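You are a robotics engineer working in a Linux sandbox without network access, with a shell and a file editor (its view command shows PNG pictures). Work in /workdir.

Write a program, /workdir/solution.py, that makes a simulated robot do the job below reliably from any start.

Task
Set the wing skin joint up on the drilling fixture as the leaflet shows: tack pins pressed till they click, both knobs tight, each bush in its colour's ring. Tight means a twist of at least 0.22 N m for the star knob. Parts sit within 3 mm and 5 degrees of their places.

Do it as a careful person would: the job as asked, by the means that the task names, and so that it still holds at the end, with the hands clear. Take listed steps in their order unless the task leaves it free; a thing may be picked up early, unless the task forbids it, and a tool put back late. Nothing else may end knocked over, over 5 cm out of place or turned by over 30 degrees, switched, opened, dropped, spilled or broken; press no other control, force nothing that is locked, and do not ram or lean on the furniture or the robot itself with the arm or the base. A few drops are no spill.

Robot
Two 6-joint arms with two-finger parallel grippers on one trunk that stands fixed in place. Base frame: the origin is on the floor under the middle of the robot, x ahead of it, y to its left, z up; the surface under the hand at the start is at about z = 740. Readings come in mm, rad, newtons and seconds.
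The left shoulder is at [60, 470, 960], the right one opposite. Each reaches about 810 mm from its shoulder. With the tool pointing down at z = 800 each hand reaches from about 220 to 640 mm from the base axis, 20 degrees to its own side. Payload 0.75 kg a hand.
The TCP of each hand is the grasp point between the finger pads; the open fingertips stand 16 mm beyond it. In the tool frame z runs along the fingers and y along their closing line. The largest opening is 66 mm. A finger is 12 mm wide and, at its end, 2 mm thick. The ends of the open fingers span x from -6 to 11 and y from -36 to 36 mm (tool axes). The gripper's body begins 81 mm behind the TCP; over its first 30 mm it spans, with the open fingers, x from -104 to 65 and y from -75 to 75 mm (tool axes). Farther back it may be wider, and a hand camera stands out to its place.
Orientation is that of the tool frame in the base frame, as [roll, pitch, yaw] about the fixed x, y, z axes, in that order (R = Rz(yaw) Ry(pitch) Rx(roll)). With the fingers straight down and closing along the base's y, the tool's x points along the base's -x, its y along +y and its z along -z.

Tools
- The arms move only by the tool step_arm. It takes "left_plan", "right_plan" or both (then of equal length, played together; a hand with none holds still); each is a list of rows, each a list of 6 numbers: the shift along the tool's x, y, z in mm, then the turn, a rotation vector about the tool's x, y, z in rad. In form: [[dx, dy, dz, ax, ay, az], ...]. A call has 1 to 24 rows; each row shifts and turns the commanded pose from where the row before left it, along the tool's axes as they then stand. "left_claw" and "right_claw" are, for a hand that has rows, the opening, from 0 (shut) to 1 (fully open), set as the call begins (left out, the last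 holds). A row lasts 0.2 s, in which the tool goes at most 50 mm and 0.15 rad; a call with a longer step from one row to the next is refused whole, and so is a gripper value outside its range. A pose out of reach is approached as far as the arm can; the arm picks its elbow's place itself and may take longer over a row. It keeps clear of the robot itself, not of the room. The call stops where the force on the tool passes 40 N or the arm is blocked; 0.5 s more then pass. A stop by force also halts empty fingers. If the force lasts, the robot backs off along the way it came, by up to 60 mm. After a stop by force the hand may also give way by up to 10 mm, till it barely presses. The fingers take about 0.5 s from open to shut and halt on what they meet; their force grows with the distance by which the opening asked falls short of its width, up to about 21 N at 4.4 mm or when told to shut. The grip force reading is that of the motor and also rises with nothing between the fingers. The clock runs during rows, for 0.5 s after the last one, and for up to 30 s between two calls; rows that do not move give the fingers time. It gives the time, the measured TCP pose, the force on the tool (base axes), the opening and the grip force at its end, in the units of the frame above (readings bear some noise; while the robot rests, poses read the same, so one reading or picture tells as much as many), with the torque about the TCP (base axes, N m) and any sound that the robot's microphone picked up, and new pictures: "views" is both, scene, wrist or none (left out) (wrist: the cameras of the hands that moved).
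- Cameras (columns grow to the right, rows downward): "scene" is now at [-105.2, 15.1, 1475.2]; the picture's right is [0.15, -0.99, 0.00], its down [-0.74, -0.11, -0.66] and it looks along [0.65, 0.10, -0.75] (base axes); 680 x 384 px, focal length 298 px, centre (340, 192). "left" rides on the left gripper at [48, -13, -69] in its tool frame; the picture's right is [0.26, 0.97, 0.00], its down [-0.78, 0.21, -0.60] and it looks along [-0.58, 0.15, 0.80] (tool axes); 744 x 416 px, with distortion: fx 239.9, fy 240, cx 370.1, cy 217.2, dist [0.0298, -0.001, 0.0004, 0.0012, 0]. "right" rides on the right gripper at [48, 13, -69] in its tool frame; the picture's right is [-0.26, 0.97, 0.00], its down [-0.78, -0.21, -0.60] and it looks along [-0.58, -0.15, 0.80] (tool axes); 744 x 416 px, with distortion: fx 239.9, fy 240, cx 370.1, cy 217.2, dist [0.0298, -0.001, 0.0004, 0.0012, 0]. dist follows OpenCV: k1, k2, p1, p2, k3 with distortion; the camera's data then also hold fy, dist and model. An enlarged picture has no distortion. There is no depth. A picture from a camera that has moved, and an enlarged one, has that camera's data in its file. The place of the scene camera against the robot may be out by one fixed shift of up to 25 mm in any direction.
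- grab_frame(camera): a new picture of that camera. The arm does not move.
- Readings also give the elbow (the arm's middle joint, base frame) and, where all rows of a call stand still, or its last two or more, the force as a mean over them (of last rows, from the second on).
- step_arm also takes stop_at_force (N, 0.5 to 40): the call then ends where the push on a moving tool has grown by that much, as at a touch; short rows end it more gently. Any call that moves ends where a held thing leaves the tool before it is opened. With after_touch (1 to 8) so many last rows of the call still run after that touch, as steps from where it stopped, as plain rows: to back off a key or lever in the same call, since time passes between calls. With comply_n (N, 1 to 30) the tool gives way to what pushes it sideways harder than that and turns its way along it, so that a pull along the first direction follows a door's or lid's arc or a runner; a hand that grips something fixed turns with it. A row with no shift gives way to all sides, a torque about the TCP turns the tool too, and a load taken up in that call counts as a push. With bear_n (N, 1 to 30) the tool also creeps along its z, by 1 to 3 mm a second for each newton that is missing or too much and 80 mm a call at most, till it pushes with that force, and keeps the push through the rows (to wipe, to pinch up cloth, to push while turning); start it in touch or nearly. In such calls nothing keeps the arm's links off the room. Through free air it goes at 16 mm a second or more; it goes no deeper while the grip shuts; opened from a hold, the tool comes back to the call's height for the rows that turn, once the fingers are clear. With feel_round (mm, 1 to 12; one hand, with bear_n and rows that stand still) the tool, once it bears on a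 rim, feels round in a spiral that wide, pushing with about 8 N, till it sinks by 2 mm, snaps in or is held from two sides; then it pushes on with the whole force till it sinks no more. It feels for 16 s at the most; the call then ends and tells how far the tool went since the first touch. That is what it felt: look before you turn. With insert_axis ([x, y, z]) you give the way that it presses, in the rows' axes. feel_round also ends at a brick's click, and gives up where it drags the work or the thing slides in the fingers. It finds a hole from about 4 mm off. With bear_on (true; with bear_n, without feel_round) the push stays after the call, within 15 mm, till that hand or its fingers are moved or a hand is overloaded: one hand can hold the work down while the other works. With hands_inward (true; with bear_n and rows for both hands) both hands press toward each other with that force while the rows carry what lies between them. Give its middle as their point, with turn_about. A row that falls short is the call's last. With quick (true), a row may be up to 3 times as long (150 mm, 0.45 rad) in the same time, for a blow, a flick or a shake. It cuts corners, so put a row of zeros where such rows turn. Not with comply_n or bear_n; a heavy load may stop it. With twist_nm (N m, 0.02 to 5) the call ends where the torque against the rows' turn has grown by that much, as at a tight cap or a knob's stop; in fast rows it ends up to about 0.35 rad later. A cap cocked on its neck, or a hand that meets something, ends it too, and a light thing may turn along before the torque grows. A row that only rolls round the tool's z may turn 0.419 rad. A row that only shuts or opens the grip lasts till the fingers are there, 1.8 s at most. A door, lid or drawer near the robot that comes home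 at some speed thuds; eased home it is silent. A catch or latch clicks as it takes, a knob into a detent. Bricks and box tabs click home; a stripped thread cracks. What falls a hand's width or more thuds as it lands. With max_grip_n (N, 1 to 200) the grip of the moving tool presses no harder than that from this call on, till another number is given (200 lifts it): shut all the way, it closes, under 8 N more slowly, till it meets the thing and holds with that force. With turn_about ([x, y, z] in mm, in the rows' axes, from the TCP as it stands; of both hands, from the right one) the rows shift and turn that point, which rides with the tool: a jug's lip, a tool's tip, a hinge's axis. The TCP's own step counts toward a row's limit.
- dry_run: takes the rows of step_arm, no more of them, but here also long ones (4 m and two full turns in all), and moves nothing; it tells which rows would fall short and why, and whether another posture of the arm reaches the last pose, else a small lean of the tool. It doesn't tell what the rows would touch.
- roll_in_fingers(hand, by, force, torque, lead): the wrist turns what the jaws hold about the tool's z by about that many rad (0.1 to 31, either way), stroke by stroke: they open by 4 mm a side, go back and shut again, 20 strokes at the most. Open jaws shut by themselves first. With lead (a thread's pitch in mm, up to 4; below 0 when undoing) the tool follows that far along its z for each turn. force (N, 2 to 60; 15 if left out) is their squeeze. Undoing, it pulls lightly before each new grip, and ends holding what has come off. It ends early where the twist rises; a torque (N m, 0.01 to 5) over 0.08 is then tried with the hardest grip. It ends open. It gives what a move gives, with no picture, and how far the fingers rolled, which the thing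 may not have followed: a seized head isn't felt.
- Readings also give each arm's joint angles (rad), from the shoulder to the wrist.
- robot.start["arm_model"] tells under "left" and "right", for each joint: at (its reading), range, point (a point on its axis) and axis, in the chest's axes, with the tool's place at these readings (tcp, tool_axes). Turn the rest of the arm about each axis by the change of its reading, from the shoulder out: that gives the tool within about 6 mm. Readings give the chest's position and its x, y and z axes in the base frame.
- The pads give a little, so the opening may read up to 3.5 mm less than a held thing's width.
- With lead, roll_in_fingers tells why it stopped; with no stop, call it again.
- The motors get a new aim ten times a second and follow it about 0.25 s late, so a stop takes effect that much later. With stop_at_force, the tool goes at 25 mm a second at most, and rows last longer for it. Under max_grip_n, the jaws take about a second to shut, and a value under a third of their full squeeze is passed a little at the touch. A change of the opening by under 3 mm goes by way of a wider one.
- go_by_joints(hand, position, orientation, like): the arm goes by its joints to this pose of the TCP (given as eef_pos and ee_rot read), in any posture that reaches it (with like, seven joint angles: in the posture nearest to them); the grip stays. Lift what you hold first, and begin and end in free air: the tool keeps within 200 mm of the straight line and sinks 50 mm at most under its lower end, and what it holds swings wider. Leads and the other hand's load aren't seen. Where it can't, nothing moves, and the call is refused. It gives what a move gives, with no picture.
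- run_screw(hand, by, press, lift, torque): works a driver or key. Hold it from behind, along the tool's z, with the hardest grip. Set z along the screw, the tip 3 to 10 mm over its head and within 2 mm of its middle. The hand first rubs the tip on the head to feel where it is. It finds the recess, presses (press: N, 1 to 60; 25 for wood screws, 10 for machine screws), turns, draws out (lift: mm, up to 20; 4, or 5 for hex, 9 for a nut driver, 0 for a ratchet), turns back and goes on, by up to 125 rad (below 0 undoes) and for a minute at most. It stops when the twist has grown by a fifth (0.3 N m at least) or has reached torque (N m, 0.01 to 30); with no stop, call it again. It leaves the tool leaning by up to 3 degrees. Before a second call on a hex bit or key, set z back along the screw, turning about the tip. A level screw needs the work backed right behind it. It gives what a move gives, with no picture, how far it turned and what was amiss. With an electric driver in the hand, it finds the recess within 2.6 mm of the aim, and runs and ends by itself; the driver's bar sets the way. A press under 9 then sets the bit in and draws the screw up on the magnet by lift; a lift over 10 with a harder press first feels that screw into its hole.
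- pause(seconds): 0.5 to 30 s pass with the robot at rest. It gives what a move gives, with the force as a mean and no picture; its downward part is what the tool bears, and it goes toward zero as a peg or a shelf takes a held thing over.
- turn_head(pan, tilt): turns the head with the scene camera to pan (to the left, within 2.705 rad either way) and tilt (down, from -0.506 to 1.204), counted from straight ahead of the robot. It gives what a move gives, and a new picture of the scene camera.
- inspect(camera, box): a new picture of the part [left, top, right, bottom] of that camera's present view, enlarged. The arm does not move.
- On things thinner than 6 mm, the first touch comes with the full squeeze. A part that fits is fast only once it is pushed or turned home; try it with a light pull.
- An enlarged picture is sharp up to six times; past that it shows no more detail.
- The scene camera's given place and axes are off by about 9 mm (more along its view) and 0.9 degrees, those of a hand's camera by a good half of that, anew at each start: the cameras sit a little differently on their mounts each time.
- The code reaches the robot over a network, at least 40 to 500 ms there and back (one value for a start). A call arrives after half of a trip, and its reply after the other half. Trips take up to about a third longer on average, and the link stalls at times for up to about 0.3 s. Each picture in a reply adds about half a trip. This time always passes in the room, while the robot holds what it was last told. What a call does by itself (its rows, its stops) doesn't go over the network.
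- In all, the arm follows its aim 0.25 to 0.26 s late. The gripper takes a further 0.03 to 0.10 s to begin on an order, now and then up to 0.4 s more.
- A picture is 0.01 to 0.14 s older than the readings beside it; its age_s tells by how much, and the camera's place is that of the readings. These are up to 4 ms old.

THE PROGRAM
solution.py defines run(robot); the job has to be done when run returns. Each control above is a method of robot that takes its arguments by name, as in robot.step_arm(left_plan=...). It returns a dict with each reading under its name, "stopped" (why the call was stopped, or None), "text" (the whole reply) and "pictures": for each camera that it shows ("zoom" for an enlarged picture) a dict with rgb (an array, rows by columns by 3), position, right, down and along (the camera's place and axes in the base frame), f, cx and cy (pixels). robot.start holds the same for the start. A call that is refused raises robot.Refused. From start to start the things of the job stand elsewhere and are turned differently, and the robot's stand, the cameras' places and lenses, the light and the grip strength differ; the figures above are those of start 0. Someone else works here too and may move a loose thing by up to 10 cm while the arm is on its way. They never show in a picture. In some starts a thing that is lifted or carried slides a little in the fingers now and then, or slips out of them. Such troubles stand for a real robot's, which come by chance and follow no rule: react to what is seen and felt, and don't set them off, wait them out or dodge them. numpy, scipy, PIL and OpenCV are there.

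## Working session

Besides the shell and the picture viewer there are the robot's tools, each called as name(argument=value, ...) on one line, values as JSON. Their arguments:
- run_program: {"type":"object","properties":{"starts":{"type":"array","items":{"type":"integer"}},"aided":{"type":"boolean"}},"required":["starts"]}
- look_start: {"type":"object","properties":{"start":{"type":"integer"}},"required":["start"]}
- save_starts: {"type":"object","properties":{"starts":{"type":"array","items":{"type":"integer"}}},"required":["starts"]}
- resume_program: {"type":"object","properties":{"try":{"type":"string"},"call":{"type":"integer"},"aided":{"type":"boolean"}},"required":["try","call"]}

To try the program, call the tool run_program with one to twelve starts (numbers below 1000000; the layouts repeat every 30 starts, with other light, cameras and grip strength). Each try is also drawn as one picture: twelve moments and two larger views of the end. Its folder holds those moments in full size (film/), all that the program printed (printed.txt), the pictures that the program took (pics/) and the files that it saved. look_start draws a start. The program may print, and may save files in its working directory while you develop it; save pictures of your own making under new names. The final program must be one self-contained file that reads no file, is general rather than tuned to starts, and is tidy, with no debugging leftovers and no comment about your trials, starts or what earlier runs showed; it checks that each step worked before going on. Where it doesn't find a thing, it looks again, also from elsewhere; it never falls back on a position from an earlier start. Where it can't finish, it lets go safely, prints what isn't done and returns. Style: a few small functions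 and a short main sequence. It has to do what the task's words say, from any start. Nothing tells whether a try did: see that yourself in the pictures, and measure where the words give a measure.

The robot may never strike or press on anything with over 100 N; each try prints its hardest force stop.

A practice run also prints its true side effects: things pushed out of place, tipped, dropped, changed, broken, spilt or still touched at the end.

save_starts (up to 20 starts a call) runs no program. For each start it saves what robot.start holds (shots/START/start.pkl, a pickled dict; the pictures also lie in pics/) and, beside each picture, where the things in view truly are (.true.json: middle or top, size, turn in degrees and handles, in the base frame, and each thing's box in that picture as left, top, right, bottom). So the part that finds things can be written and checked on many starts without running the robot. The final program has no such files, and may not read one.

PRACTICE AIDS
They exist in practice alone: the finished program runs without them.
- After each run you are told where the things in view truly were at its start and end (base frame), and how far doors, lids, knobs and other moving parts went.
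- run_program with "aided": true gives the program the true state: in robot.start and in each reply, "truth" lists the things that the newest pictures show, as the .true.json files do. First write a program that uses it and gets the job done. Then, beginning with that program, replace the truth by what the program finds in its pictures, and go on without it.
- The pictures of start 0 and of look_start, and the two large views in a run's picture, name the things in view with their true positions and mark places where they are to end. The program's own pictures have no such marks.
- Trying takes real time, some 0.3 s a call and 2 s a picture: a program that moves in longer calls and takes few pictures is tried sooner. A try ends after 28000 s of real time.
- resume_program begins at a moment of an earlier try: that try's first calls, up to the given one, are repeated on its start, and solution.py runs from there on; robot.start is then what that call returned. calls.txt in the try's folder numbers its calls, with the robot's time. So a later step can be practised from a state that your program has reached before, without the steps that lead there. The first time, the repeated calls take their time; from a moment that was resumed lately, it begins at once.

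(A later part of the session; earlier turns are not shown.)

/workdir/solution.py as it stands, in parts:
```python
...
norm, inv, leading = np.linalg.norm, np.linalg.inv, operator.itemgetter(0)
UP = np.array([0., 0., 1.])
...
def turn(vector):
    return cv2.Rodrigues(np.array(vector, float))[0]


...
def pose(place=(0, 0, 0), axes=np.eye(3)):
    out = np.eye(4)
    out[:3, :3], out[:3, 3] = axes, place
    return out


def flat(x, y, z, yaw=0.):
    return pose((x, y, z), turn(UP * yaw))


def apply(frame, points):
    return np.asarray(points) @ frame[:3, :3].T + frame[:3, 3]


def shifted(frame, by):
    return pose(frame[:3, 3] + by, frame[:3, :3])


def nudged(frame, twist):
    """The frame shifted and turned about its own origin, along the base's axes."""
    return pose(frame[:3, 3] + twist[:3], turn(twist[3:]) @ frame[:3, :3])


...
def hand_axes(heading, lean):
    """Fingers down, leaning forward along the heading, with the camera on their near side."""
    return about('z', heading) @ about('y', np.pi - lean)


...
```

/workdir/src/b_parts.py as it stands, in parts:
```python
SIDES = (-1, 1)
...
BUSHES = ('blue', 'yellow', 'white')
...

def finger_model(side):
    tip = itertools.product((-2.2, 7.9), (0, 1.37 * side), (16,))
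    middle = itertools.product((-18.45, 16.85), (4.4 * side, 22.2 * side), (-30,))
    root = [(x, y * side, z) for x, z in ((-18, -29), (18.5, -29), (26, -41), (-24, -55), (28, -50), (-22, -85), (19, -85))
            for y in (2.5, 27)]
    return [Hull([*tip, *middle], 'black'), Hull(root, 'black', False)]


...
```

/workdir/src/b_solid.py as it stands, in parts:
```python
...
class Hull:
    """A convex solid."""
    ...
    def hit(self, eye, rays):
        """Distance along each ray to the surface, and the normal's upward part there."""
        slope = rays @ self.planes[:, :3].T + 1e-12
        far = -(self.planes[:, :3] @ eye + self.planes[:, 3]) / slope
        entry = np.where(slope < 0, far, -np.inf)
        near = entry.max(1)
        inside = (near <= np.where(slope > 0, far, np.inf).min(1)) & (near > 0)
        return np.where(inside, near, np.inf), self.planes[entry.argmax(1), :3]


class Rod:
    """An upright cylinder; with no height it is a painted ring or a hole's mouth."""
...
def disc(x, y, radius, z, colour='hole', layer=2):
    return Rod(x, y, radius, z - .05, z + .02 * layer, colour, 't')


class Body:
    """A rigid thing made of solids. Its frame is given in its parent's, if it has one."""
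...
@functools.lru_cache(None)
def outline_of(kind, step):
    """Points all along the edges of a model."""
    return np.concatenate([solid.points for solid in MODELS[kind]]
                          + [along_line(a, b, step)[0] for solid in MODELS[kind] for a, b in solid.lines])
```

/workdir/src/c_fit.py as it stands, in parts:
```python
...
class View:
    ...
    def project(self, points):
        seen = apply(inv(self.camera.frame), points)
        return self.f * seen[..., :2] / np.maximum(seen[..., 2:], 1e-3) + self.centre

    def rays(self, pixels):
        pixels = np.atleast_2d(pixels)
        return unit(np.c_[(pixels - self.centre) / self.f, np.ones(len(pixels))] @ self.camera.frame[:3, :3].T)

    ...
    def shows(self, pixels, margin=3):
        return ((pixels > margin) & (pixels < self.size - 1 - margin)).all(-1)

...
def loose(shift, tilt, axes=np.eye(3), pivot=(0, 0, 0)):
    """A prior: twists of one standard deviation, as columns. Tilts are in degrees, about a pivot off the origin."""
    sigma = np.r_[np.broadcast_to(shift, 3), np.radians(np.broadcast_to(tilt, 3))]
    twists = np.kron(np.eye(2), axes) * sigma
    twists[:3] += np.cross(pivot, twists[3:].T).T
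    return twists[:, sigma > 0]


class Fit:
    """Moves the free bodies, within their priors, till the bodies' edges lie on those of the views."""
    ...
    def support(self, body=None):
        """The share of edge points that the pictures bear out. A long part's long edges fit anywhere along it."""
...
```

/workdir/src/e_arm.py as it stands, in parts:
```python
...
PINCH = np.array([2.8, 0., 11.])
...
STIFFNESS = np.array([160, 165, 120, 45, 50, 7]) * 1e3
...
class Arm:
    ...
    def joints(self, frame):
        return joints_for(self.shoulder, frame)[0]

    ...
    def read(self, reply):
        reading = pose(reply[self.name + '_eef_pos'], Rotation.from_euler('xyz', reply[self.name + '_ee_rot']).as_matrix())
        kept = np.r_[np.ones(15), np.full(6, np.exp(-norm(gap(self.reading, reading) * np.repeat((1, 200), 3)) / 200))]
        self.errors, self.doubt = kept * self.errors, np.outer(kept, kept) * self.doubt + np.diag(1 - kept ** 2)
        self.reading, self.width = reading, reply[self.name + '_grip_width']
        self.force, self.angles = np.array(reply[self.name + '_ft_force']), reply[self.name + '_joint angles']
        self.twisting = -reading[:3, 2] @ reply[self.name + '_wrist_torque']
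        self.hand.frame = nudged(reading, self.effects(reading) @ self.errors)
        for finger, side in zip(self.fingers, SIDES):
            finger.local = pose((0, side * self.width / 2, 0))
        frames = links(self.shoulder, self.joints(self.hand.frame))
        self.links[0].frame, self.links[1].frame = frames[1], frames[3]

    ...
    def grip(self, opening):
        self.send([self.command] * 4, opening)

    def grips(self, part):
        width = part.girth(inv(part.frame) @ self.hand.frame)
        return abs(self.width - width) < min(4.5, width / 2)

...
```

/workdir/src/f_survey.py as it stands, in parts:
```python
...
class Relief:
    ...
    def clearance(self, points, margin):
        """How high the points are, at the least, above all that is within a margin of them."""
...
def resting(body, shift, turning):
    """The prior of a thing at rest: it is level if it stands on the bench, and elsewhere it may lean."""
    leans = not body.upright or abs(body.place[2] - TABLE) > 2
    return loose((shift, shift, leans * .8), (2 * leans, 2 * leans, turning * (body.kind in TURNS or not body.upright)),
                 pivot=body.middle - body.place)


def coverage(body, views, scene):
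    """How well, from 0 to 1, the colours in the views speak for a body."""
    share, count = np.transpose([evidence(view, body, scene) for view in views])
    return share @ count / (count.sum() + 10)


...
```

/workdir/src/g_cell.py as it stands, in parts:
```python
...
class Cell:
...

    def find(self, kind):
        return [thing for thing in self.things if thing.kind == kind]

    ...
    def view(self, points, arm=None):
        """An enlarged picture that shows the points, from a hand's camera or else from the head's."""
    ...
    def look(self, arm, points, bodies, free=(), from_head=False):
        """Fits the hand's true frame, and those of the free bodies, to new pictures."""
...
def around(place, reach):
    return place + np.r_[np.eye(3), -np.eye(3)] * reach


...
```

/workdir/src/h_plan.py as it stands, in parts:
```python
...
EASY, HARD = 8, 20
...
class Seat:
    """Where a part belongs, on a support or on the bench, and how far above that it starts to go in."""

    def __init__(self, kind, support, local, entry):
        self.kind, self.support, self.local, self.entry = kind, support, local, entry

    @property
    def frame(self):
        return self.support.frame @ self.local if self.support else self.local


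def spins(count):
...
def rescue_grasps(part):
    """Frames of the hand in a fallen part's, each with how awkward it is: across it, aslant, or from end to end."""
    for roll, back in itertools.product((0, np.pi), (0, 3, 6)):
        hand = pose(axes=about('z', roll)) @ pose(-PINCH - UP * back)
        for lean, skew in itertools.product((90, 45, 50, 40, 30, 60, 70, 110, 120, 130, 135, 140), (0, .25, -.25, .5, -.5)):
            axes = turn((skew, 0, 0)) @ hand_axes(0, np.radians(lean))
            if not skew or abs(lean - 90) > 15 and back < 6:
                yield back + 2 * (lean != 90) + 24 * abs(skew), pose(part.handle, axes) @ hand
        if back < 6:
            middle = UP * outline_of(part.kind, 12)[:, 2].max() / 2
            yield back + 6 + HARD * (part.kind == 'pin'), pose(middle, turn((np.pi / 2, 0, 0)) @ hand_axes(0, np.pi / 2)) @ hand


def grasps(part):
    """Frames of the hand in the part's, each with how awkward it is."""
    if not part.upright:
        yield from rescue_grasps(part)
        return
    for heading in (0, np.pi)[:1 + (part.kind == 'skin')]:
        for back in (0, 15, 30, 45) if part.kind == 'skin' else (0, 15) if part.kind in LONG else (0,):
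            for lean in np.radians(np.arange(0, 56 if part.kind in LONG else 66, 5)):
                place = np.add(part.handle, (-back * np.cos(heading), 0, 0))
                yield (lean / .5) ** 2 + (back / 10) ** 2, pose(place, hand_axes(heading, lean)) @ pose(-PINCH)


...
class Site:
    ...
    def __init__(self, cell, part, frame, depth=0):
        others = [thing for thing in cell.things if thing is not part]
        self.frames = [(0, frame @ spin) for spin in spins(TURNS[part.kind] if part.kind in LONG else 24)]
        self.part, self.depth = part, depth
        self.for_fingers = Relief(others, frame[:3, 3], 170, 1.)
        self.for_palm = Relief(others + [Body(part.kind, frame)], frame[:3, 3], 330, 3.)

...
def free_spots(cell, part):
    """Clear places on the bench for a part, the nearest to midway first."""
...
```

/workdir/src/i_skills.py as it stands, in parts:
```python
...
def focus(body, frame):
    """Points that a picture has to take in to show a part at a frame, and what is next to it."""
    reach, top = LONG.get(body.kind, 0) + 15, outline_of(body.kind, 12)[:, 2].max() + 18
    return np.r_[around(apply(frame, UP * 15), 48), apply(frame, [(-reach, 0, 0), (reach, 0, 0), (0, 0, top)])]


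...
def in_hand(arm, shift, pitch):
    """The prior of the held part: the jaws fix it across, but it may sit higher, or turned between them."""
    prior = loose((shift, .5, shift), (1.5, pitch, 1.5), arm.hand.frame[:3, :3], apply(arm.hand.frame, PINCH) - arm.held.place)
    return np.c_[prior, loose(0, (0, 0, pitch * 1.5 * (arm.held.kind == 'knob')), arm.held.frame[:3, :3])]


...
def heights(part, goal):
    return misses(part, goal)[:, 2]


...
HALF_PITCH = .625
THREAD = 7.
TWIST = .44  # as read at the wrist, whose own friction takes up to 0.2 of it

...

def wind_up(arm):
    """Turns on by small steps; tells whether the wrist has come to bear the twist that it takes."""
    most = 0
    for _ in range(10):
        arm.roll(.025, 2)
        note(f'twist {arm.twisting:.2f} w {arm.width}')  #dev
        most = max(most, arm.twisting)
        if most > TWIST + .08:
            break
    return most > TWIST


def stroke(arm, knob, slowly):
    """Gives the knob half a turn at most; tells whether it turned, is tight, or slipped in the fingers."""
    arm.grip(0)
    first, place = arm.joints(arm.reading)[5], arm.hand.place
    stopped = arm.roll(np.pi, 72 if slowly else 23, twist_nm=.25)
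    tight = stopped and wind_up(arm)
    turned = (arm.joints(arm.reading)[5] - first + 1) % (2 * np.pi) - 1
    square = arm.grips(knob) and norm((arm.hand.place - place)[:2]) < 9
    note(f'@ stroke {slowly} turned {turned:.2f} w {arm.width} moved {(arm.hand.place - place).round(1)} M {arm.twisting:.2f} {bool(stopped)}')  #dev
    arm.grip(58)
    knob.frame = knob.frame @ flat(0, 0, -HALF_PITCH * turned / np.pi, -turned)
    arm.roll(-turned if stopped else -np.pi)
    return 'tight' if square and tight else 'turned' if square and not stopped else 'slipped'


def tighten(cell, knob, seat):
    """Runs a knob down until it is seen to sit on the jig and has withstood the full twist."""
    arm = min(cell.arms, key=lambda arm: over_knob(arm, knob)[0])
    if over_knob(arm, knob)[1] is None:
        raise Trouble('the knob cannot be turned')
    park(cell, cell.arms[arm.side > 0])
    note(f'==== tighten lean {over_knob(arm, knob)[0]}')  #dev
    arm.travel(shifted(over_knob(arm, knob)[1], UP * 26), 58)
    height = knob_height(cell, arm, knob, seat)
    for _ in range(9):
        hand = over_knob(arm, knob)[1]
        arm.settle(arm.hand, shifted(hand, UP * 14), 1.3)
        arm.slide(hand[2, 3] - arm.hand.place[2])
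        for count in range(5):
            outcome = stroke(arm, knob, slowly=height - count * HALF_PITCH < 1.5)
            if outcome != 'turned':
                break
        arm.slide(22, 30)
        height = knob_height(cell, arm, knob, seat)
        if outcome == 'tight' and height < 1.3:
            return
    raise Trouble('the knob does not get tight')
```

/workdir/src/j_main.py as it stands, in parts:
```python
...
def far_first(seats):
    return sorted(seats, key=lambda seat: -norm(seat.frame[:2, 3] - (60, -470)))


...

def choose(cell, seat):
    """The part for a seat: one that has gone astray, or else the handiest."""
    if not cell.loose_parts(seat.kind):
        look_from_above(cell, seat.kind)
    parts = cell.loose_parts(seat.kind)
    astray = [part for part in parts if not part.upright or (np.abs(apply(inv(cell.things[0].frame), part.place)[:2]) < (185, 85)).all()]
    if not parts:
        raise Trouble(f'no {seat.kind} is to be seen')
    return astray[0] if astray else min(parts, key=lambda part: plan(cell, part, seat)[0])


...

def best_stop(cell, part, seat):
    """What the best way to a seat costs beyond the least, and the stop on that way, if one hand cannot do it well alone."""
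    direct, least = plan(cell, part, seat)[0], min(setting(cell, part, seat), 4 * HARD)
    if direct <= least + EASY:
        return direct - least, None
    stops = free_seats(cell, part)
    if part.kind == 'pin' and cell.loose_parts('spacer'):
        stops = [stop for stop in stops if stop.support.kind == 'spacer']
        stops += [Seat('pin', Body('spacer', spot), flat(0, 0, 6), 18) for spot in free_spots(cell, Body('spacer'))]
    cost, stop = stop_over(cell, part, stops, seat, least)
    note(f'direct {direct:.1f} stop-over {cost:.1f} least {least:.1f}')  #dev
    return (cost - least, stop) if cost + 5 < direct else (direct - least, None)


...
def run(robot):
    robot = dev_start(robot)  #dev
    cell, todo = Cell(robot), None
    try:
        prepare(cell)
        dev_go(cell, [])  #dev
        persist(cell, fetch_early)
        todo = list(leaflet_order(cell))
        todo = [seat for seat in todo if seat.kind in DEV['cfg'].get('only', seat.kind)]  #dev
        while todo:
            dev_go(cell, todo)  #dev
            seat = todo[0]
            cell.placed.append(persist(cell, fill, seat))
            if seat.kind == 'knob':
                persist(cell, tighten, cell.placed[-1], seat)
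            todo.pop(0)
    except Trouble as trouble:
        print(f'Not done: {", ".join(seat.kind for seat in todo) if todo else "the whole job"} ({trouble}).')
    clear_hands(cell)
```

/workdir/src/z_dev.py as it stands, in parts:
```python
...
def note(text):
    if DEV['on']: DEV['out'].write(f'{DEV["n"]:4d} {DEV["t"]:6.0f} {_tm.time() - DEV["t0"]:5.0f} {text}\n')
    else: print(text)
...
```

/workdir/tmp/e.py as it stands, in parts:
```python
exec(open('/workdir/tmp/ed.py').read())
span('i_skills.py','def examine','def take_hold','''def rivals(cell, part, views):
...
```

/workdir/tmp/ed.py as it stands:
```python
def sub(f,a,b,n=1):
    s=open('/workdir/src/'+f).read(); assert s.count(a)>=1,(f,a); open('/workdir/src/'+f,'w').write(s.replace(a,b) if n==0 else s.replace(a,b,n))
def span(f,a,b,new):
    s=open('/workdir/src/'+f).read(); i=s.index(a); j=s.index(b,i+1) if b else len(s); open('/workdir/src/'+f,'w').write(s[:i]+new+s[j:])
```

```bash
cd /workdir; for f in src/[a-j]_*.py; do awk -v f=$(basename $f) 'length>120 && !/#dev$/ {print f":"FNR": "$0}' $f; done
```

```text
b_parts.py:27:     return [Hull([(r * np.cos(a + k * np.pi / 3), r * np.sin(a + k * np.pi / 3), z) for a, r in lobe for z in (11.4, 26)],
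b_parts.py:28:                  'black') for k in range(6)] + [Rod(0, 0, 10.8, 0, 11.4, 'steel', 'sb'), disc(0, 0, 4.5, 26), disc(0, 0, 3.4, 0)]
b_parts.py:34:     root = [(x, y * side, z) for x, z in ((-18, -29), (18.5, -29), (26, -41), (-24, -55), (28, -50), (-22, -85), (19, -85))
b_parts.py:46:     'jig': [box(0, 0, 150, 58, 0, 12, 'red'), box(0, 0, 344, 22, 0, 12, 'red')] + [disc(155 * x, 0, 4.4, 12) for x in SIDES]
b_parts.py:49:     'pin': [Rod(0, 0, 6.35, 17.7, 51, 'copper'), Rod(0, 0, 3.1, 51, 59.5, 'steel', 'st'), Rod(0, 0, 2.8, 1, 18, 'steel', 'sb')],
b_parts.py:58:     **{colour: [Rod(0, 0, 10, 29, 42, colour), Rod(0, 0, 6, 0, 29, 'steel', 's'), disc(0, 0, 3.3, 42)] for colour in BUSHES},
b_solid.py:70:         return np.where(inside, near, np.inf), np.where((wall > caps[:, 0])[:, None], radial, -np.sign(rays[:, 2:]) * UP)
c_fit.py:138:         field = gaussian_filter1d(maximum_filter1d(quality, 2 * int(blur) + 1, axis=1), blur * .7, axis=1, mode='constant')
e_arm.py:43:         reading = pose(reply[self.name + '_eef_pos'], Rotation.from_euler('xyz', reply[self.name + '_ee_rot']).as_matrix())
e_arm.py:151:             needed = np.array([frame[2, 3] + max(45 - relief.clearance(apply(frame, points), 20), 0) for frame in frames])
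e_arm.py:155:             routes.append((heights.max() + 100 * bend, [shifted(f, UP * (z - f[2, 3])) for f, z in zip(frames, heights)]))
e_arm.py:188:         """Straight up or down by a height, or till something holds the soft arm back by the lead. Tells what is left."""
e_arm.py:202:         """Tugs along a way and back, also crosswise, under a steady upward force: that frees what hangs on a narrow ledge."""
e_arm.py:205:         commands = [nudged(start, self.twist(self.reading, (tug + UP * upward) @ levers / STIFFNESS)) for tug in [0] + tugs + [0]]
f_survey.py:167:     return Fit(views, [body], scene + [body] * (body not in scene), {body: prior}).support() * coverage(body, views, scene)
g_cell.py:87:             close = [view for view in views if view.camera is not cell.eye and view.shows(view.project(bodies[0].middle))]
h_plan.py:28:         for lean, skew in itertools.product((90, 45, 50, 40, 30, 60, 70, 110, 120, 130, 135, 140), (0, .25, -.25, .5, -.5)):
h_plan.py:34:             yield back + 6 + HARD * (part.kind == 'pin'), pose(middle, turn((np.pi / 2, 0, 0)) @ hand_axes(0, np.pi / 2)) @ hand
h_plan.py:59:     failures = sum(norm(other[:2, 3] - hand[:2, 3]) < 25 and norm(other[:3, :3] - hand[:3, :3]) < .3 for other in arm.shunned)
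h_plan.py:75:         fingers = apply(hand, np.concatenate([outline_of(('finger', side), 4) + (0, side * opening / 2, 0) for side in SIDES]))
h_plan.py:77:         return (sum(cost for margin, cost in ((1, np.inf), (3, 6), (6, 2)) if self.for_fingers.clearance(fingers, margin) < .5)
h_plan.py:78:                 + sum(cost for margin, cost in ((3, np.inf), (9, 4), (18, 1)) if self.for_palm.clearance(palm, margin) < margin))
h_plan.py:161:     return [hole for hole in holes if all(norm(pin.place - hole.frame[:3, 3]) > 20 for pin in cell.find('pin') if pin is not part)]
h_plan.py:168:     return [Seat(part.kind, None, spot @ posture, 0) for spot in free_spots(cell, Body('knob'))[:12:2] for posture in lying]
i_skills.py:34:     """Measures the part below the hand. If it fits badly, it may have been moved, have tumbled, or lean on something."""
i_skills.py:36:     fit = cell.look(arm, focus(part, part.frame), [part], {part: resting(part, 1.5, 5 if small else 1)}, not (small and upright))
i_skills.py:91:     prior = loose((shift, .5, shift), (1.5, pitch, 1.5), arm.hand.frame[:3, :3], apply(arm.hand.frame, PINCH) - arm.held.place)
i_skills.py:105:     fit = cell.look(arm, focus(part, shifted(part.frame, -UP * 12)), [part] + near, {part: in_hand(arm, 1.2, 2), **free}, True)
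i_skills.py:146:     """Rolled about its length, a bar wedges on a stud's tip, so its other end still bears while that feels for its stud."""
i_skills.py:300:     fit = cell.look(arm, focus(knob, knob.frame), [knob] + others, {knob: loose((.4, .4, 1.5), (.5, .5, 18))}, from_head=True)
j_main.py:13:     yield from far_first([Seat('skin', fixture, flat(0, 38, 28), 11), Seat('skin', fixture, flat(0, -38, 28, np.pi), 11)])
j_main.py:38:     astray = [part for part in parts if not part.upright or (np.abs(apply(inv(cell.things[0].frame), part.place)[:2]) < (185, 85)).all()]
j_main.py:69:     """Clears what keeps the hands from a seat or a part, or else the part from a stop midway; tells if there was any."""
j_main.py:85:     """What the best way to a seat costs beyond the least, and the stop on that way, if one hand cannot do it well alone."""
```

```bash
cd /workdir; cp -r src old/v8/src_pre_tidy; python - <<'EOF'
exec(open('/workdir/tmp/ed.py').read())
span('b_parts.py',"    return [Hull([(r * np.cos(a + k","\n\n\ndef finger_model","""    corners = [(r * np.cos(a), r * np.sin(a), z) for a, r in lobe for z in (11.4, 26)]
    return ([Hull(apply(flat(0, 0, 0, k * np.pi / 3), corners), 'black') for k in range(6)]
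            + [Rod(0, 0, 10.8, 0, 11.4, 'steel', 'sb'), disc(0, 0, 4.5, 26), disc(0, 0, 3.4, 0)])""")
span('b_parts.py',"    root = [(x, y * side, z)","    return [Hull([*tip","""    profile = (-18, -29), (18.5, -29), (26, -41), (-24, -55), (28, -50), (-22, -85), (19, -85)
    root = [(x, y * side, z) for x, z in profile for y in (2.5, 27)]
""")
sub('b_parts.py',"""0, 12, 'red')] + [disc(155 * x, 0, 4.4, 12) for x in SIDES]""","""0, 12, 'red')]
           + [disc(155 * x, 0, 4.4, 12) for x in SIDES]""")
sub('b_parts.py',"""'steel', 'st'), Rod(0, 0, 2.8""","""'steel', 'st'),
            Rod(0, 0, 2.8""")
sub('b_parts.py',"""disc(0, 0, 3.3, 42)] for colour in BUSHES}""","""disc(0, 0, 3.3, 42)]
       for colour in BUSHES}""")
sub('b_solid.py',"""        return np.where(inside, near, np.inf), np.where((wall > caps[:, 0])[:, None], radial, -np.sign(rays[:, 2:]) * UP)""","""        normal = np.where((wall > caps[:, 0])[:, None], radial, -np.sign(rays[:, 2:]) * UP)
        return np.where(inside, near, np.inf), normal""")
sub('b_solid.py',"and the normal's upward part there","and the normal there")
sub('c_fit.py',"""        field = gaussian_filter1d(maximum_filter1d(quality, 2 * int(blur) + 1, axis=1), blur * .7, axis=1, mode='constant')""","""        field = gaussian_filter1d(maximum_filter1d(quality, 2 * int(blur) + 1), blur * .7, mode='constant')""")
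sub('e_arm.py',"""        reading = pose(reply[self.name + '_eef_pos'], Rotation.from_euler('xyz', reply[self.name + '_ee_rot']).as_matrix())""","""        axes = Rotation.from_euler('xyz', reply[self.name + '_ee_rot']).as_matrix()
        reading = pose(reply[self.name + '_eef_pos'], axes)""")
sub('e_arm.py',"""        self.force, self.angles = np.array(reply[self.name + '_ft_force']), reply[self.name + '_joint angles']
        self.twisting = -reading[:3, 2] @ reply[self.name + '_wrist_torque']""","""        self.force = np.array(reply[self.name + '_ft_force'])  #dev
        self.angles, self.twisting = reply[self.name + '_joint angles'], -axes[:, 2] @ reply[self.name + '_wrist_torque']""")
sub('e_arm.py',"""        self.angles, self.twisting = reply[self.name + '_joint angles'], -axes[:, 2] @ reply[self.name + '_wrist_torque']""","""        self.angles = reply[self.name + '_joint angles']
        self.twisting = -axes[:, 2] @ reply[self.name + '_wrist_torque']""")
sub('e_arm.py',"""np.array([frame[2, 3] + max(45 - relief.clearance(apply(frame, points), 20), 0) for frame in frames])""","""np.array([f[2, 3] + max(45 - relief.clearance(apply(f, points), 20), 0) for f in frames])""")
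sub('e_arm.py',"""            routes.append((heights.max() + 100 * bend, [shifted(f, UP * (z - f[2, 3])) for f, z in zip(frames, heights)]))""","""            raised = [shifted(frame, UP * (z - frame[2, 3])) for frame, z in zip(frames, heights)]
            routes.append((heights.max() + 100 * bend, raised))""")
sub('e_arm.py',"Straight up or down by a height, or till something holds the soft arm back by the lead. Tells what is left.","Straight up or down by a height, or till the soft arm is held back by the lead; tells what is left.")
sub('e_arm.py',"Tugs along a way and back, also crosswise, under a steady upward force: that frees what hangs on a narrow ledge.","Tugs to and fro along a way and across it under a steady upward force, to free what hangs on a ledge.")
sub('e_arm.py',"""        commands = [nudged(start, self.twist(self.reading, (tug + UP * upward) @ levers / STIFFNESS)) for tug in [0] + tugs + [0]]""","""        commands = [nudged(start, self.twist(self.reading, (tug + UP * upward) @ levers / STIFFNESS))
                    for tug in [0] + tugs + [0]]""")
sub('f_survey.py',"""    return Fit(views, [body], scene + [body] * (body not in scene), {body: prior}).support() * coverage(body, views, scene)""","""    fit = Fit(views, [body], scene + [body] * (body not in scene), {body: prior})
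    return fit.support() * coverage(body, views, scene)""")
sub('g_cell.py',"""            close = [view for view in views if view.camera is not cell.eye and view.shows(view.project(bodies[0].middle))]
            sights = close or [cell.view(around(bodies[0].middle, 60))]""","""            spot = bodies[0].middle
            close = [view for view in views if view.camera is not cell.eye and view.shows(view.project(spot))]
            sights = close or [cell.view(around(spot, 60))]""")
sub('h_plan.py',"""    for roll, back in itertools.product((0, np.pi), (0, 3, 6)):
""","""    leans, skews = (90, 45, 50, 40, 30, 60, 70, 110, 120, 130, 135, 140), (0, .25, -.25, .5, -.5)
    for roll, back in itertools.product((0, np.pi), (0, 3, 6)):
""")
sub('h_plan.py',"itertools.product((90, 45, 50, 40, 30, 60, 70, 110, 120, 130, 135, 140), (0, .25, -.25, .5, -.5)):","itertools.product(leans, skews):")
span('h_plan.py',"            middle = UP * outline_of(part.kind, 12)[:, 2].max() / 2","\n\n\ndef grasps","""            axes = turn((np.pi / 2, 0, 0)) @ hand_axes(0, np.pi / 2)
            yield back + 6 + HARD * (part.kind == 'pin'), pose(UP * height_of(part.kind) / 2, axes) @ hand""")
sub('b_solid.py',"""def outline_of(kind, step):""","""def outline_of(kind, step=12):""")
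s=open('/workdir/src/b_solid.py').read().rstrip('\n')+'''


def height_of(kind):
    return outline_of(kind)[:, 2].max()
'''
open('/workdir/src/b_solid.py','w').write(s)
sub('i_skills.py',"outline_of(body.kind, 12)[:, 2].max() + 18","height_of(body.kind) + 18")
sub('h_plan.py',"""    failures = sum(norm(other[:2, 3] - hand[:2, 3]) < 25 and norm(other[:3, :3] - hand[:3, :3]) < .3 for other in arm.shunned)""","""    failures = sum(norm((other - hand)[:2, 3]) < 25 and norm((other - hand)[:3, :3]) < .3 for other in arm.shunned)""")
span('h_plan.py',"        fingers = apply(hand, np.concatenate([outline_of(('finger'","\n\n    def best","""        fingers = np.concatenate([outline_of(('finger', side), 4) + (0, side * opening / 2, 0) for side in SIDES])
        fingers, palm = apply(hand, fingers), apply(hand, outline_of('palm', 10))
        return (sum(cost for room, cost in ((1, np.inf), (3, 6), (6, 2)) if self.low.clearance(fingers, room) < .5)
                + sum(cost for room, cost in ((3, np.inf), (9, 4), (18, 1)) if self.high.clearance(palm, room) < room))""")
sub('h_plan.py',"self.for_fingers = Relief","self.low = Relief"); sub('h_plan.py',"self.for_palm = Relief","self.high = Relief")
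sub('h_plan.py',"""    return [hole for hole in holes if all(norm(pin.place - hole.frame[:3, 3]) > 20 for pin in cell.find('pin') if pin is not part)]""","""    others = [pin for pin in cell.find('pin') if pin is not part]
    return [hole for hole in holes if all(norm(pin.place - hole.frame[:3, 3]) > 20 for pin in others)]""")
sub('h_plan.py',"""    return [Seat(part.kind, None, spot @ posture, 0) for spot in free_spots(cell, Body('knob'))[:12:2] for posture in lying]""","""    spots = free_spots(cell, Body('knob'))[:12:2]
    return [Seat(part.kind, None, spot @ posture, 0) for spot in spots for posture in lying]""")
sub('i_skills.py',"Measures the part below the hand. If it fits badly, it may have been moved, have tumbled, or lean on something.","Measures the part below the hand. If it fits badly, it may have been moved, have tumbled, or be leaning.")
sub('i_skills.py',"""    fit = cell.look(arm, focus(part, part.frame), [part], {part: resting(part, 1.5, 5 if small else 1)}, not (small and upright))""","""    prior = resting(part, 1.5, 5 if small else 1)
    fit = cell.look(arm, focus(part, part.frame), [part], {part: prior}, from_head=not (small and upright))""")
sub('i_skills.py',"""    prior = loose((shift, .5, shift), (1.5, pitch, 1.5), arm.hand.frame[:3, :3], apply(arm.hand.frame, PINCH) - arm.held.place)""","""    pivot = apply(arm.hand.frame, PINCH) - arm.held.place
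    prior = loose((shift, .5, shift), (1.5, pitch, 1.5), arm.hand.frame[:3, :3], pivot)""")
sub('i_skills.py',"""    fit = cell.look(arm, focus(part, shifted(part.frame, -UP * 12)), [part] + near, {part: in_hand(arm, 1.2, 2), **free}, True)""","""    points = focus(part, shifted(part.frame, -UP * 12))
    fit = cell.look(arm, points, [part] + near, {part: in_hand(arm, 1.2, 2), **free}, from_head=True)""")
sub('i_skills.py',"Rolled about its length, a bar wedges on a stud's tip, so its other end still bears while that feels for its stud.","Rolled about its length, a bar catches on one stud's tip, so its other end can feel for the other stud.")
sub('i_skills.py',"""    fit = cell.look(arm, focus(knob, knob.frame), [knob] + others, {knob: loose((.4, .4, 1.5), (.5, .5, 18))}, from_head=True)""","""    prior = loose((.4, .4, 1.5), (.5, .5, 18))
    fit = cell.look(arm, focus(knob, knob.frame), [knob] + others, {knob: prior}, from_head=True)""")
sub('j_main.py',"""    yield from far_first([Seat('skin', fixture, flat(0, 38, 28), 11), Seat('skin', fixture, flat(0, -38, 28, np.pi), 11)])""","""    yield from far_first([Seat('skin', fixture, flat(0, y, 28, yaw), 11) for y, yaw in ((38, 0), (-38, np.pi))])""")
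sub('j_main.py',"""    astray = [part for part in parts if not part.upright or (np.abs(apply(inv(cell.things[0].frame), part.place)[:2]) < (185, 85)).all()]
""","""    astray = [part for part in parts if not part.upright or on_fixture(cell, part)]
""")
sub('j_main.py',"""def choose(cell, seat):""","""def on_fixture(cell, part):
    return (np.abs(apply(inv(cell.fixture.frame), part.place)[:2]) < (185, 85)).all()


def choose(cell, seat):""")
sub('j_main.py',"Clears what keeps the hands from a seat or a part, or else the part from a stop midway; tells if there was any.","Clears away one thing that blocks a seat, a part or the stop midway; tells whether there was any.")
sub('j_main.py',"What the best way to a seat costs beyond the least, and the stop on that way, if one hand cannot do it well alone.","What the best way to a seat costs beyond the least, and the stop on it if one grasp cannot do it well.")
import glob,re
for f in glob.glob('/workdir/src/[a-j]_*.py'):
    s=open(f).read(); s=s.replace('cell.things[0]','cell.fixture'); s=re.sub(r'outline_of\(([\w.]+), 12\)',r'outline_of(\1)',s); open(f,'w').write(s)
sub('g_cell.py',"""    def find(self, kind):""","""    @property
    def fixture(self):
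        return self.things[0]

    def find(self, kind):""")
# knobs
sub('i_skills.py',"""TWIST = .44  # as read at the wrist, whose own friction takes up to 0.2 of it""","""TIGHT = .32  # N m; a good margin over the 0.22 that are asked for
WRIST_FRICTION = .12""")
span('i_skills.py',"def wind_up","def tighten",'''def wind_up(arm):
    """Turns on by small steps; tells the greatest twist that the knob has borne."""
    most = 0
    for _ in range(10):
        arm.roll(.025, 2)
        note(f'twist {arm.twisting:.2f} w {arm.width}')  #dev
        most = max(most, arm.twisting - WRIST_FRICTION)
        if most > TIGHT + .08:
            break
    return most


def stroke(arm, knob, slowly):
    """Gives the knob half a turn at most; tells whether it ran freely, and what twist it bore in a good grip."""
    arm.grip(0)
    first, place = arm.joints(arm.reading)[5], arm.hand.place
    stopped = arm.roll(np.pi, 72 if slowly else 23, twist_nm=.25)
    twist = wind_up(arm) if stopped else 0
    turned = (arm.joints(arm.reading)[5] - first + 1) % (2 * np.pi) - 1
    square = arm.grips(knob) and norm((arm.hand.place - place)[:2]) < 9
    note(f'@ stroke {slowly} turned {turned:.2f} w {arm.width} moved {(arm.hand.place - place).round(1)} M {arm.twisting:.2f} {bool(stopped)}')  #dev
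    arm.grip(58)
    knob.frame = knob.frame @ flat(0, 0, -HALF_PITCH * turned / np.pi, -turned)
    arm.roll(-turned if stopped else -np.pi)
    return square and not stopped, twist * square


''')
sub('i_skills.py',"""            outcome = stroke(arm, knob, slowly=height - count * HALF_PITCH < 1.5)
            if outcome != 'turned':""","""            runs, twist = stroke(arm, knob, slowly=height - count * HALF_PITCH < 1.5)
            if not runs:""")
sub('i_skills.py',"""        if outcome == 'tight' and height < 1.3:
            return""","""        if twist > TIGHT and height < 1.3:
            print(f'A knob is tight at {twist:.2f} N m.')
            return""")
sub('j_main.py',"""    except Trouble as trouble:
        print(f'Not done""","""        print('The joint is set up.')
    except Trouble as trouble:
        print(f'Not done""")
EOF
python build.py final; awk 'length>120' solution.py; wc -l solution.py; sed -n '/^def prepare/,$p' solution.py; grep -n "things\[1:\]\|things\[:6\]" solution.py; python -c "
import runpy; g=runpy.run_path('/workdir/solution.py'); print(len(g['MODELS']['knob']))"; python - <<'EOF'
import runpy,numpy as np,subprocess
a=runpy.run_path('/workdir/solution.py')
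src='\n\n\n'.join(open(f'/workdir/old/v8/src_pre_tidy/{p}.py').read() for p in 'a_base b_solid b_parts'.split()); b={}; exec(src,b)
print(all(np.allclose(x.points,y.points) for k in b['MODELS'] for x,y in zip(a['MODELS'][k],b['MODELS'][k],strict=True)))
EOF
```

```text
1897 solution.py
def prepare(cell):
    for arm in cell.arms:
        arm.anchor()
        calibrate_camera(cell, arm)
    survey(cell)
    for arm in cell.arms[::-1]:
        persist(cell, calibrate_arm, arm)
        park(cell, arm)


def run(robot):
    cell, todo = Cell(robot), None
    try:
        prepare(cell)
        persist(cell, fetch_early)
        todo = list(leaflet_order(cell))
        while todo:
            seat = todo[0]
            cell.placed.append(persist(cell, fill, seat))
            if seat.kind == 'knob':
                persist(cell, tighten, cell.placed[-1], seat)
            todo.pop(0)
        print('The joint is set up.')
    except Trouble as trouble:
        print(f'Not done: {", ".join(seat.kind for seat in todo) if todo else "the whole job"} ({trouble}).')
    clear_hands(cell)
1141:        fit = cell.look(arm, around(fixture.place, 200), cell.things[:6])
1848:    for thing in cell.things[1:]:
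9
True
```

```bash
cd /workdir; ls; ls runs | tail -8; wc -l src/*.py; head -50 build.py
```

```text
build.py
dev.json
dev.py
mont.py
old
pics
runs
shots
solution.py
src
start0
tmp
040_start12
040_start17
040_start18
040_start19
041_start12
041_start33
041_start34
041_start40
    73 src/a_base.py
    65 src/b_parts.py
   144 src/b_solid.py
   249 src/c_fit.py
    42 src/d_kin.py
    22 src/e0.py
    31 src/e1.py
    33 src/e2.py
    26 src/e3.py
   214 src/e_arm.py
   168 src/f_survey.py
   201 src/g_cell.py
   185 src/h_plan.py
   366 src/i_skills.py
   215 src/j_main.py
    18 src/log.py
   108 src/z_dev.py
  2160 total
import sys,json,re
parts='a_base b_solid b_parts c_fit d_kin f_survey e_arm g_cell h_plan i_skills j_main'.split()
src='\n\n\n'.join(open(f'/workdir/src/{p}.py').read().strip('\n') for p in parts)+'\n'
if sys.argv[1:]==['final']:
    src=''.join(l for l in src.splitlines(True) if not l.rstrip().endswith('#dev'))
else:
    src+=open('/workdir/src/z_dev.py').read()
    json.dump(dict((a.split('=')[0],int(a.split('=')[1]) if a.split('=')[1].isdigit() else a.split('=')[1]) for a in sys.argv[1:]),open('/workdir/dev.json','w'))
open('/workdir/solution.py','w').write(src)
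```

```bash
cd /workdir; cp solution.py old/v8/final_candidate.py; python build.py; python -c "import ast;ast.parse(open('solution.py').read())"; cat dev.json; python -m pyflakes old/v8/final_candidate.py 2>&1 | head
```

```text
{}
python3.13: No module named pyflakes
```

run_program(starts=[35,36,37,41])

```text
start 35: the program ran to its end; ended at 2432 s after 901 calls; force stops 0; side effects: none; picture: runs/042_start35/film.png
truly, at the start (base frame, mm): backing board middle [377.0, 367.0, 748.0], turned -72.0 degrees; skin panel middle [573.0, 306.0, 752.0], turned 3.0 degrees; skin panel middle [587.0, 440.0, 752.0], turned -8.0 degrees; primed splice stringer middle [344.0, 64.0, 752.0], turned -81.0 degrees; drill jig bar middle [450.0, -197.0, 746.0], turned 5.0 degrees; blue slip bush middle [297.0, -421.0, 761.0], turned -35.0 degrees; blue slip bush middle [640.0, -124.0, 761.0], turned -56.0 degrees; yellow slip bush middle [534.0, -277.0, 761.0], turned 156.0 degrees; yellow slip bush middle [631.0, -278.0, 761.0], turned 80.0 degrees; white slip bush middle [675.0, -317.0, 761.0], turned -73.0 degrees; white slip bush middle [757.0, -346.0, 761.0], turned -14.0 degrees; brass spacer middle [429.0, -486.0, 752.0], turned 126.0 degrees; brass spacer middle [609.0, -456.0, 752.0], turned 4.0 degrees; copper tack pin middle [423.0, -320.0, 784.0], turned -90.0 degrees; copper tack pin middle [423.0, -370.0, 784.0], turned -90.0 degrees; copper tack pin middle [469.0, -320.0, 784.0], turned -90.0 degrees
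truly, at the end (base frame, mm): backing board middle [500.0, 39.0, 760.0], turned -90.0 degrees; skin panel middle [538.0, 40.0, 780.0], turned -90.0 degrees; skin panel middle [462.0, 40.0, 780.0], turned 90.0 degrees; primed splice stringer middle [500.0, 40.0, 784.0], turned -90.0 degrees; drill jig bar middle [500.0, 39.0, 806.0], turned 90.0 degrees; blue slip bush middle [517.0, -10.0, 805.0], turned -94.0 degrees; blue slip bush middle [485.0, 90.0, 805.0], turned -72.0 degrees; yellow slip bush middle [516.0, 89.0, 805.0], turned -144.0 degrees; yellow slip bush middle [485.0, -10.0, 805.0], turned 80.0 degrees; white slip bush middle [484.0, 40.0, 805.0], turned -9.0 degrees; white slip bush middle [517.0, 39.0, 805.0], turned -1.0 degrees; brass spacer middle [500.0, 194.0, 788.0], turned -148.0 degrees; brass spacer middle [501.0, -115.0, 788.0], turned 62.0 degrees; copper tack pin middle [479.0, -60.0, 788.0], turned -47.0 degrees; copper tack pin middle [521.0, 140.0, 789.0], turned -29.0 degrees; copper tack pin middle [479.0, 140.0, 789.0], turned -30.0 degrees
A knob is tight at 0.45 N m.
A knob is tight at 0.42 N m.
The joint is set up.

start 36: the program ran to its end; ended at 1550 s after 656 calls; force stops 0; side effects: none; picture: runs/042_start36/film.png
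truly, at the start (base frame, mm): backing board middle [304.0, 280.0, 748.0], turned -91.0 degrees; skin panel middle [493.0, 229.0, 752.0], turned 3.0 degrees; skin panel middle [687.0, 379.0, 752.0], turned -169.0 degrees; primed splice stringer middle [365.0, -33.0, 752.0], turned -92.0 degrees; drill jig bar middle [451.0, -312.0, 746.0], turned -179.0 degrees; blue slip bush middle [572.0, -519.0, 761.0], turned -166.0 degrees; blue slip bush middle [401.0, -402.0, 761.0], turned 104.0 degrees; yellow slip bush middle [339.0, -474.0, 761.0], turned 106.0 degrees; yellow slip bush middle [711.0, -282.0, 761.0], turned -6.0 degrees; white slip bush middle [606.0, -136.0, 761.0], turned 88.0 degrees; white slip bush middle [595.0, -565.0, 761.0], turned 80.0 degrees; brass spacer middle [410.0, -598.0, 752.0], turned 43.0 degrees; brass spacer middle [280.0, -220.0, 752.0], turned 97.0 degrees; copper tack pin middle [477.0, -417.0, 784.0], turned -88.0 degrees; copper tack pin middle [479.0, -467.0, 784.0], turned -88.0 degrees; copper tack pin middle [523.0, -416.0, 784.0], turned -88.0 degrees
truly, at the end (base frame, mm): backing board middle [501.0, -60.0, 760.0], turned -90.0 degrees; skin panel middle [539.0, -60.0, 780.0], turned -90.0 degrees; skin panel middle [462.0, -60.0, 780.0], turned 90.0 degrees; primed splice stringer middle [500.0, -60.0, 784.0], turned -90.0 degrees; drill jig bar middle [471.0, -186.0, 811.0], turned -123.0 degrees; blue slip bush middle [572.0, -519.0, 761.0], turned -166.0 degrees; blue slip bush middle [401.0, -402.0, 761.0], turned 104.0 degrees; yellow slip bush middle [339.0, -474.0, 761.0], turned 106.0 degrees; yellow slip bush middle [711.0, -282.0, 761.0], turned -6.0 degrees; white slip bush middle [606.0, -136.0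, 761.0], turned 88.0 degrees; white slip bush middle [595.0, -565.0, 761.0], turned 80.0 degrees; brass spacer middle [500.0, -215.0, 788.0], turned 80.0 degrees; brass spacer middle [500.0, 95.0, 788.0], turned 129.0 degrees; copper tack pin middle [522.0, -160.0, 788.0], turned -32.0 degrees; copper tack pin middle [478.0, -159.0, 788.0], turned -31.0 degrees; copper tack pin middle [521.0, 40.0, 788.0], turned 33.0 degrees
Mishap: the right arm stopped: stopped in row 24 (right hand): the held thing left the tool; the commanded pose is now the measured one.
Mishap: no jig is to be seen.
Mishap: no jig is to be seen.
Mishap: no jig is to be seen.
Mishap: no jig is to be seen.
Mishap: no jig is to be seen.
Mishap: no jig is to be seen.
Mishap: no jig is to be seen.
Not done: jig, knob, knob, yellow, yellow, blue, blue, white, white (too many mishaps).

start 37: the program ran to its end; ended at 2386 s after 952 calls; force stops 0; side effects: none; picture: runs/042_start37/film.png
truly, at the start (base frame, mm): backing board middle [316.0, 352.0, 748.0], turned -90.0 degrees; skin panel middle [497.0, 288.0, 752.0], turned 1.0 degrees; skin panel middle [532.0, 514.0, 752.0], turned 135.0 degrees; primed splice stringer middle [354.0, 46.0, 752.0], turned 83.0 degrees; drill jig bar middle [467.0, -195.0, 746.0], turned 0.0 degrees; blue slip bush middle [553.0, -259.0, 761.0], turned -170.0 degrees; blue slip bush middle [620.0, -11.0, 761.0], turned -121.0 degrees; yellow slip bush middle [431.0, -509.0, 761.0], turned 172.0 degrees; yellow slip bush middle [653.0, -333.0, 761.0], turned -23.0 degrees; white slip bush middle [674.0, -261.0, 761.0], turned -156.0 degrees; white slip bush middle [617.0, -105.0, 761.0], turned -100.0 degrees; brass spacer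 middle [303.0, -316.0, 752.0], turned 173.0 degrees; brass spacer middle [679.0, -155.0, 752.0], turned 175.0 degrees; copper tack pin middle [397.0, -326.0, 784.0], turned -88.0 degrees; copper tack pin middle [398.0, -376.0, 784.0], turned -88.0 degrees; copper tack pin middle [443.0, -325.0, 784.0], turned -88.0 degrees
truly, at the end (base frame, mm): backing board middle [500.0, 39.0, 760.0], turned -90.0 degrees; skin panel middle [462.0, 40.0, 780.0], turned 90.0 degrees; skin panel middle [538.0, 40.0, 780.0], turned -90.0 degrees; primed splice stringer middle [500.0, 40.0, 784.0], turned 90.0 degrees; drill jig bar middle [500.0, 39.0, 806.0], turned 90.0 degrees; blue slip bush middle [485.0, 90.0, 805.0], turned 146.0 degrees; blue slip bush middle [517.0, -10.0, 805.0], turned -108.0 degrees; yellow slip bush middle [517.0, 89.0, 805.0], turned -68.0 degrees; yellow slip bush middle [485.0, -11.0, 805.0], turned -9.0 degrees; white slip bush middle [485.0, 40.0, 805.0], turned -157.0 degrees; white slip bush middle [517.0, 40.0, 805.0], turned -146.0 degrees; brass spacer middle [501.0, -115.0, 788.0], turned -134.0 degrees; brass spacer middle [500.0, 194.0, 788.0], turned -87.0 degrees; copper tack pin middle [479.0, -60.0, 789.0], turned -89.0 degrees; copper tack pin middle [521.0, 140.0, 789.0], turned -30.0 degrees; copper tack pin middle [521.0, -60.0, 788.0], turned -88.0 degrees
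Mishap: the stringer is not where it was.
A knob is tight at 0.41 N m.
A knob is tight at 0.44 N m.
The joint is set up.

start 41: the program ran to its end; ended at 2249 s after 871 calls; force stops 0; side effects: none; picture: runs/042_start41/film.png
truly, at the start (base frame, mm): backing board middle [301.0, 354.0, 748.0], turned -90.0 degrees; skin panel middle [471.0, 302.0, 752.0], turned 0.0 degrees; skin panel middle [549.0, 422.0, 752.0], turned 179.0 degrees; primed splice stringer middle [299.0, 46.0, 752.0], turned 99.0 degrees; drill jig bar middle [379.0, -199.0, 746.0], turned -2.0 degrees; blue slip bush middle [326.0, -506.0, 761.0], turned -8.0 degrees; blue slip bush middle [598.0, -127.0, 761.0], turned 135.0 degrees; yellow slip bush middle [326.0, -417.0, 761.0], turned -110.0 degrees; yellow slip bush middle [720.0, -278.0, 761.0], turned 29.0 degrees; white slip bush middle [633.0, -180.0, 761.0], turned -44.0 degrees; white slip bush middle [541.0, -71.0, 761.0], turned -143.0 degrees; brass spacer middle [301.0, -339.0, 752.0], turned -114.0 degrees; brass spacer middle [685.0, -323.0, 752.0], turned -141.0 degrees; copper tack pin middle [374.0, -307.0, 784.0], turned -83.0 degrees; copper tack pin middle [380.0, -357.0, 784.0], turned -83.0 degrees; copper tack pin middle [420.0, -302.0, 784.0], turned -83.0 degrees
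truly, at the end (base frame, mm): backing board middle [450.0, 40.0, 760.0], turned -90.0 degrees; skin panel middle [488.0, 40.0, 780.0], turned -90.0 degrees; skin panel middle [412.0, 40.0, 780.0], turned 90.0 degrees; primed splice stringer middle [450.0, 40.0, 784.0], turned 90.0 degrees; drill jig bar middle [450.0, 40.0, 806.0], turned 90.0 degrees; blue slip bush middle [466.0, -10.0, 805.0], turned 83.0 degrees; blue slip bush middle [435.0, 91.0, 805.0], turned 122.0 degrees; yellow slip bush middle [435.0, -9.0, 805.0], turned -34.0 degrees; yellow slip bush middle [467.0, 91.0, 805.0], turned 30.0 degrees; white slip bush middle [467.0, 41.0, 805.0], turned 1.0 degrees; white slip bush middle [435.0, 41.0, 805.0], turned -170.0 degrees; brass spacer middle [450.0, -115.0, 788.0], turned -95.0 degrees; brass spacer middle [450.0, 195.0, 788.0], turned -21.0 degrees; copper tack pin middle [471.0, -60.0, 788.0], turned -46.0 degrees; copper tack pin middle [429.0, -60.0, 788.0], turned -75.0 degrees; copper tack pin middle [471.0, 140.0, 788.0], turned -31.0 degrees
A knob is tight at 0.41 N m.
A knob is tight at 0.43 N m.
Mishap: the white is not where it was.
The joint is set up.
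```

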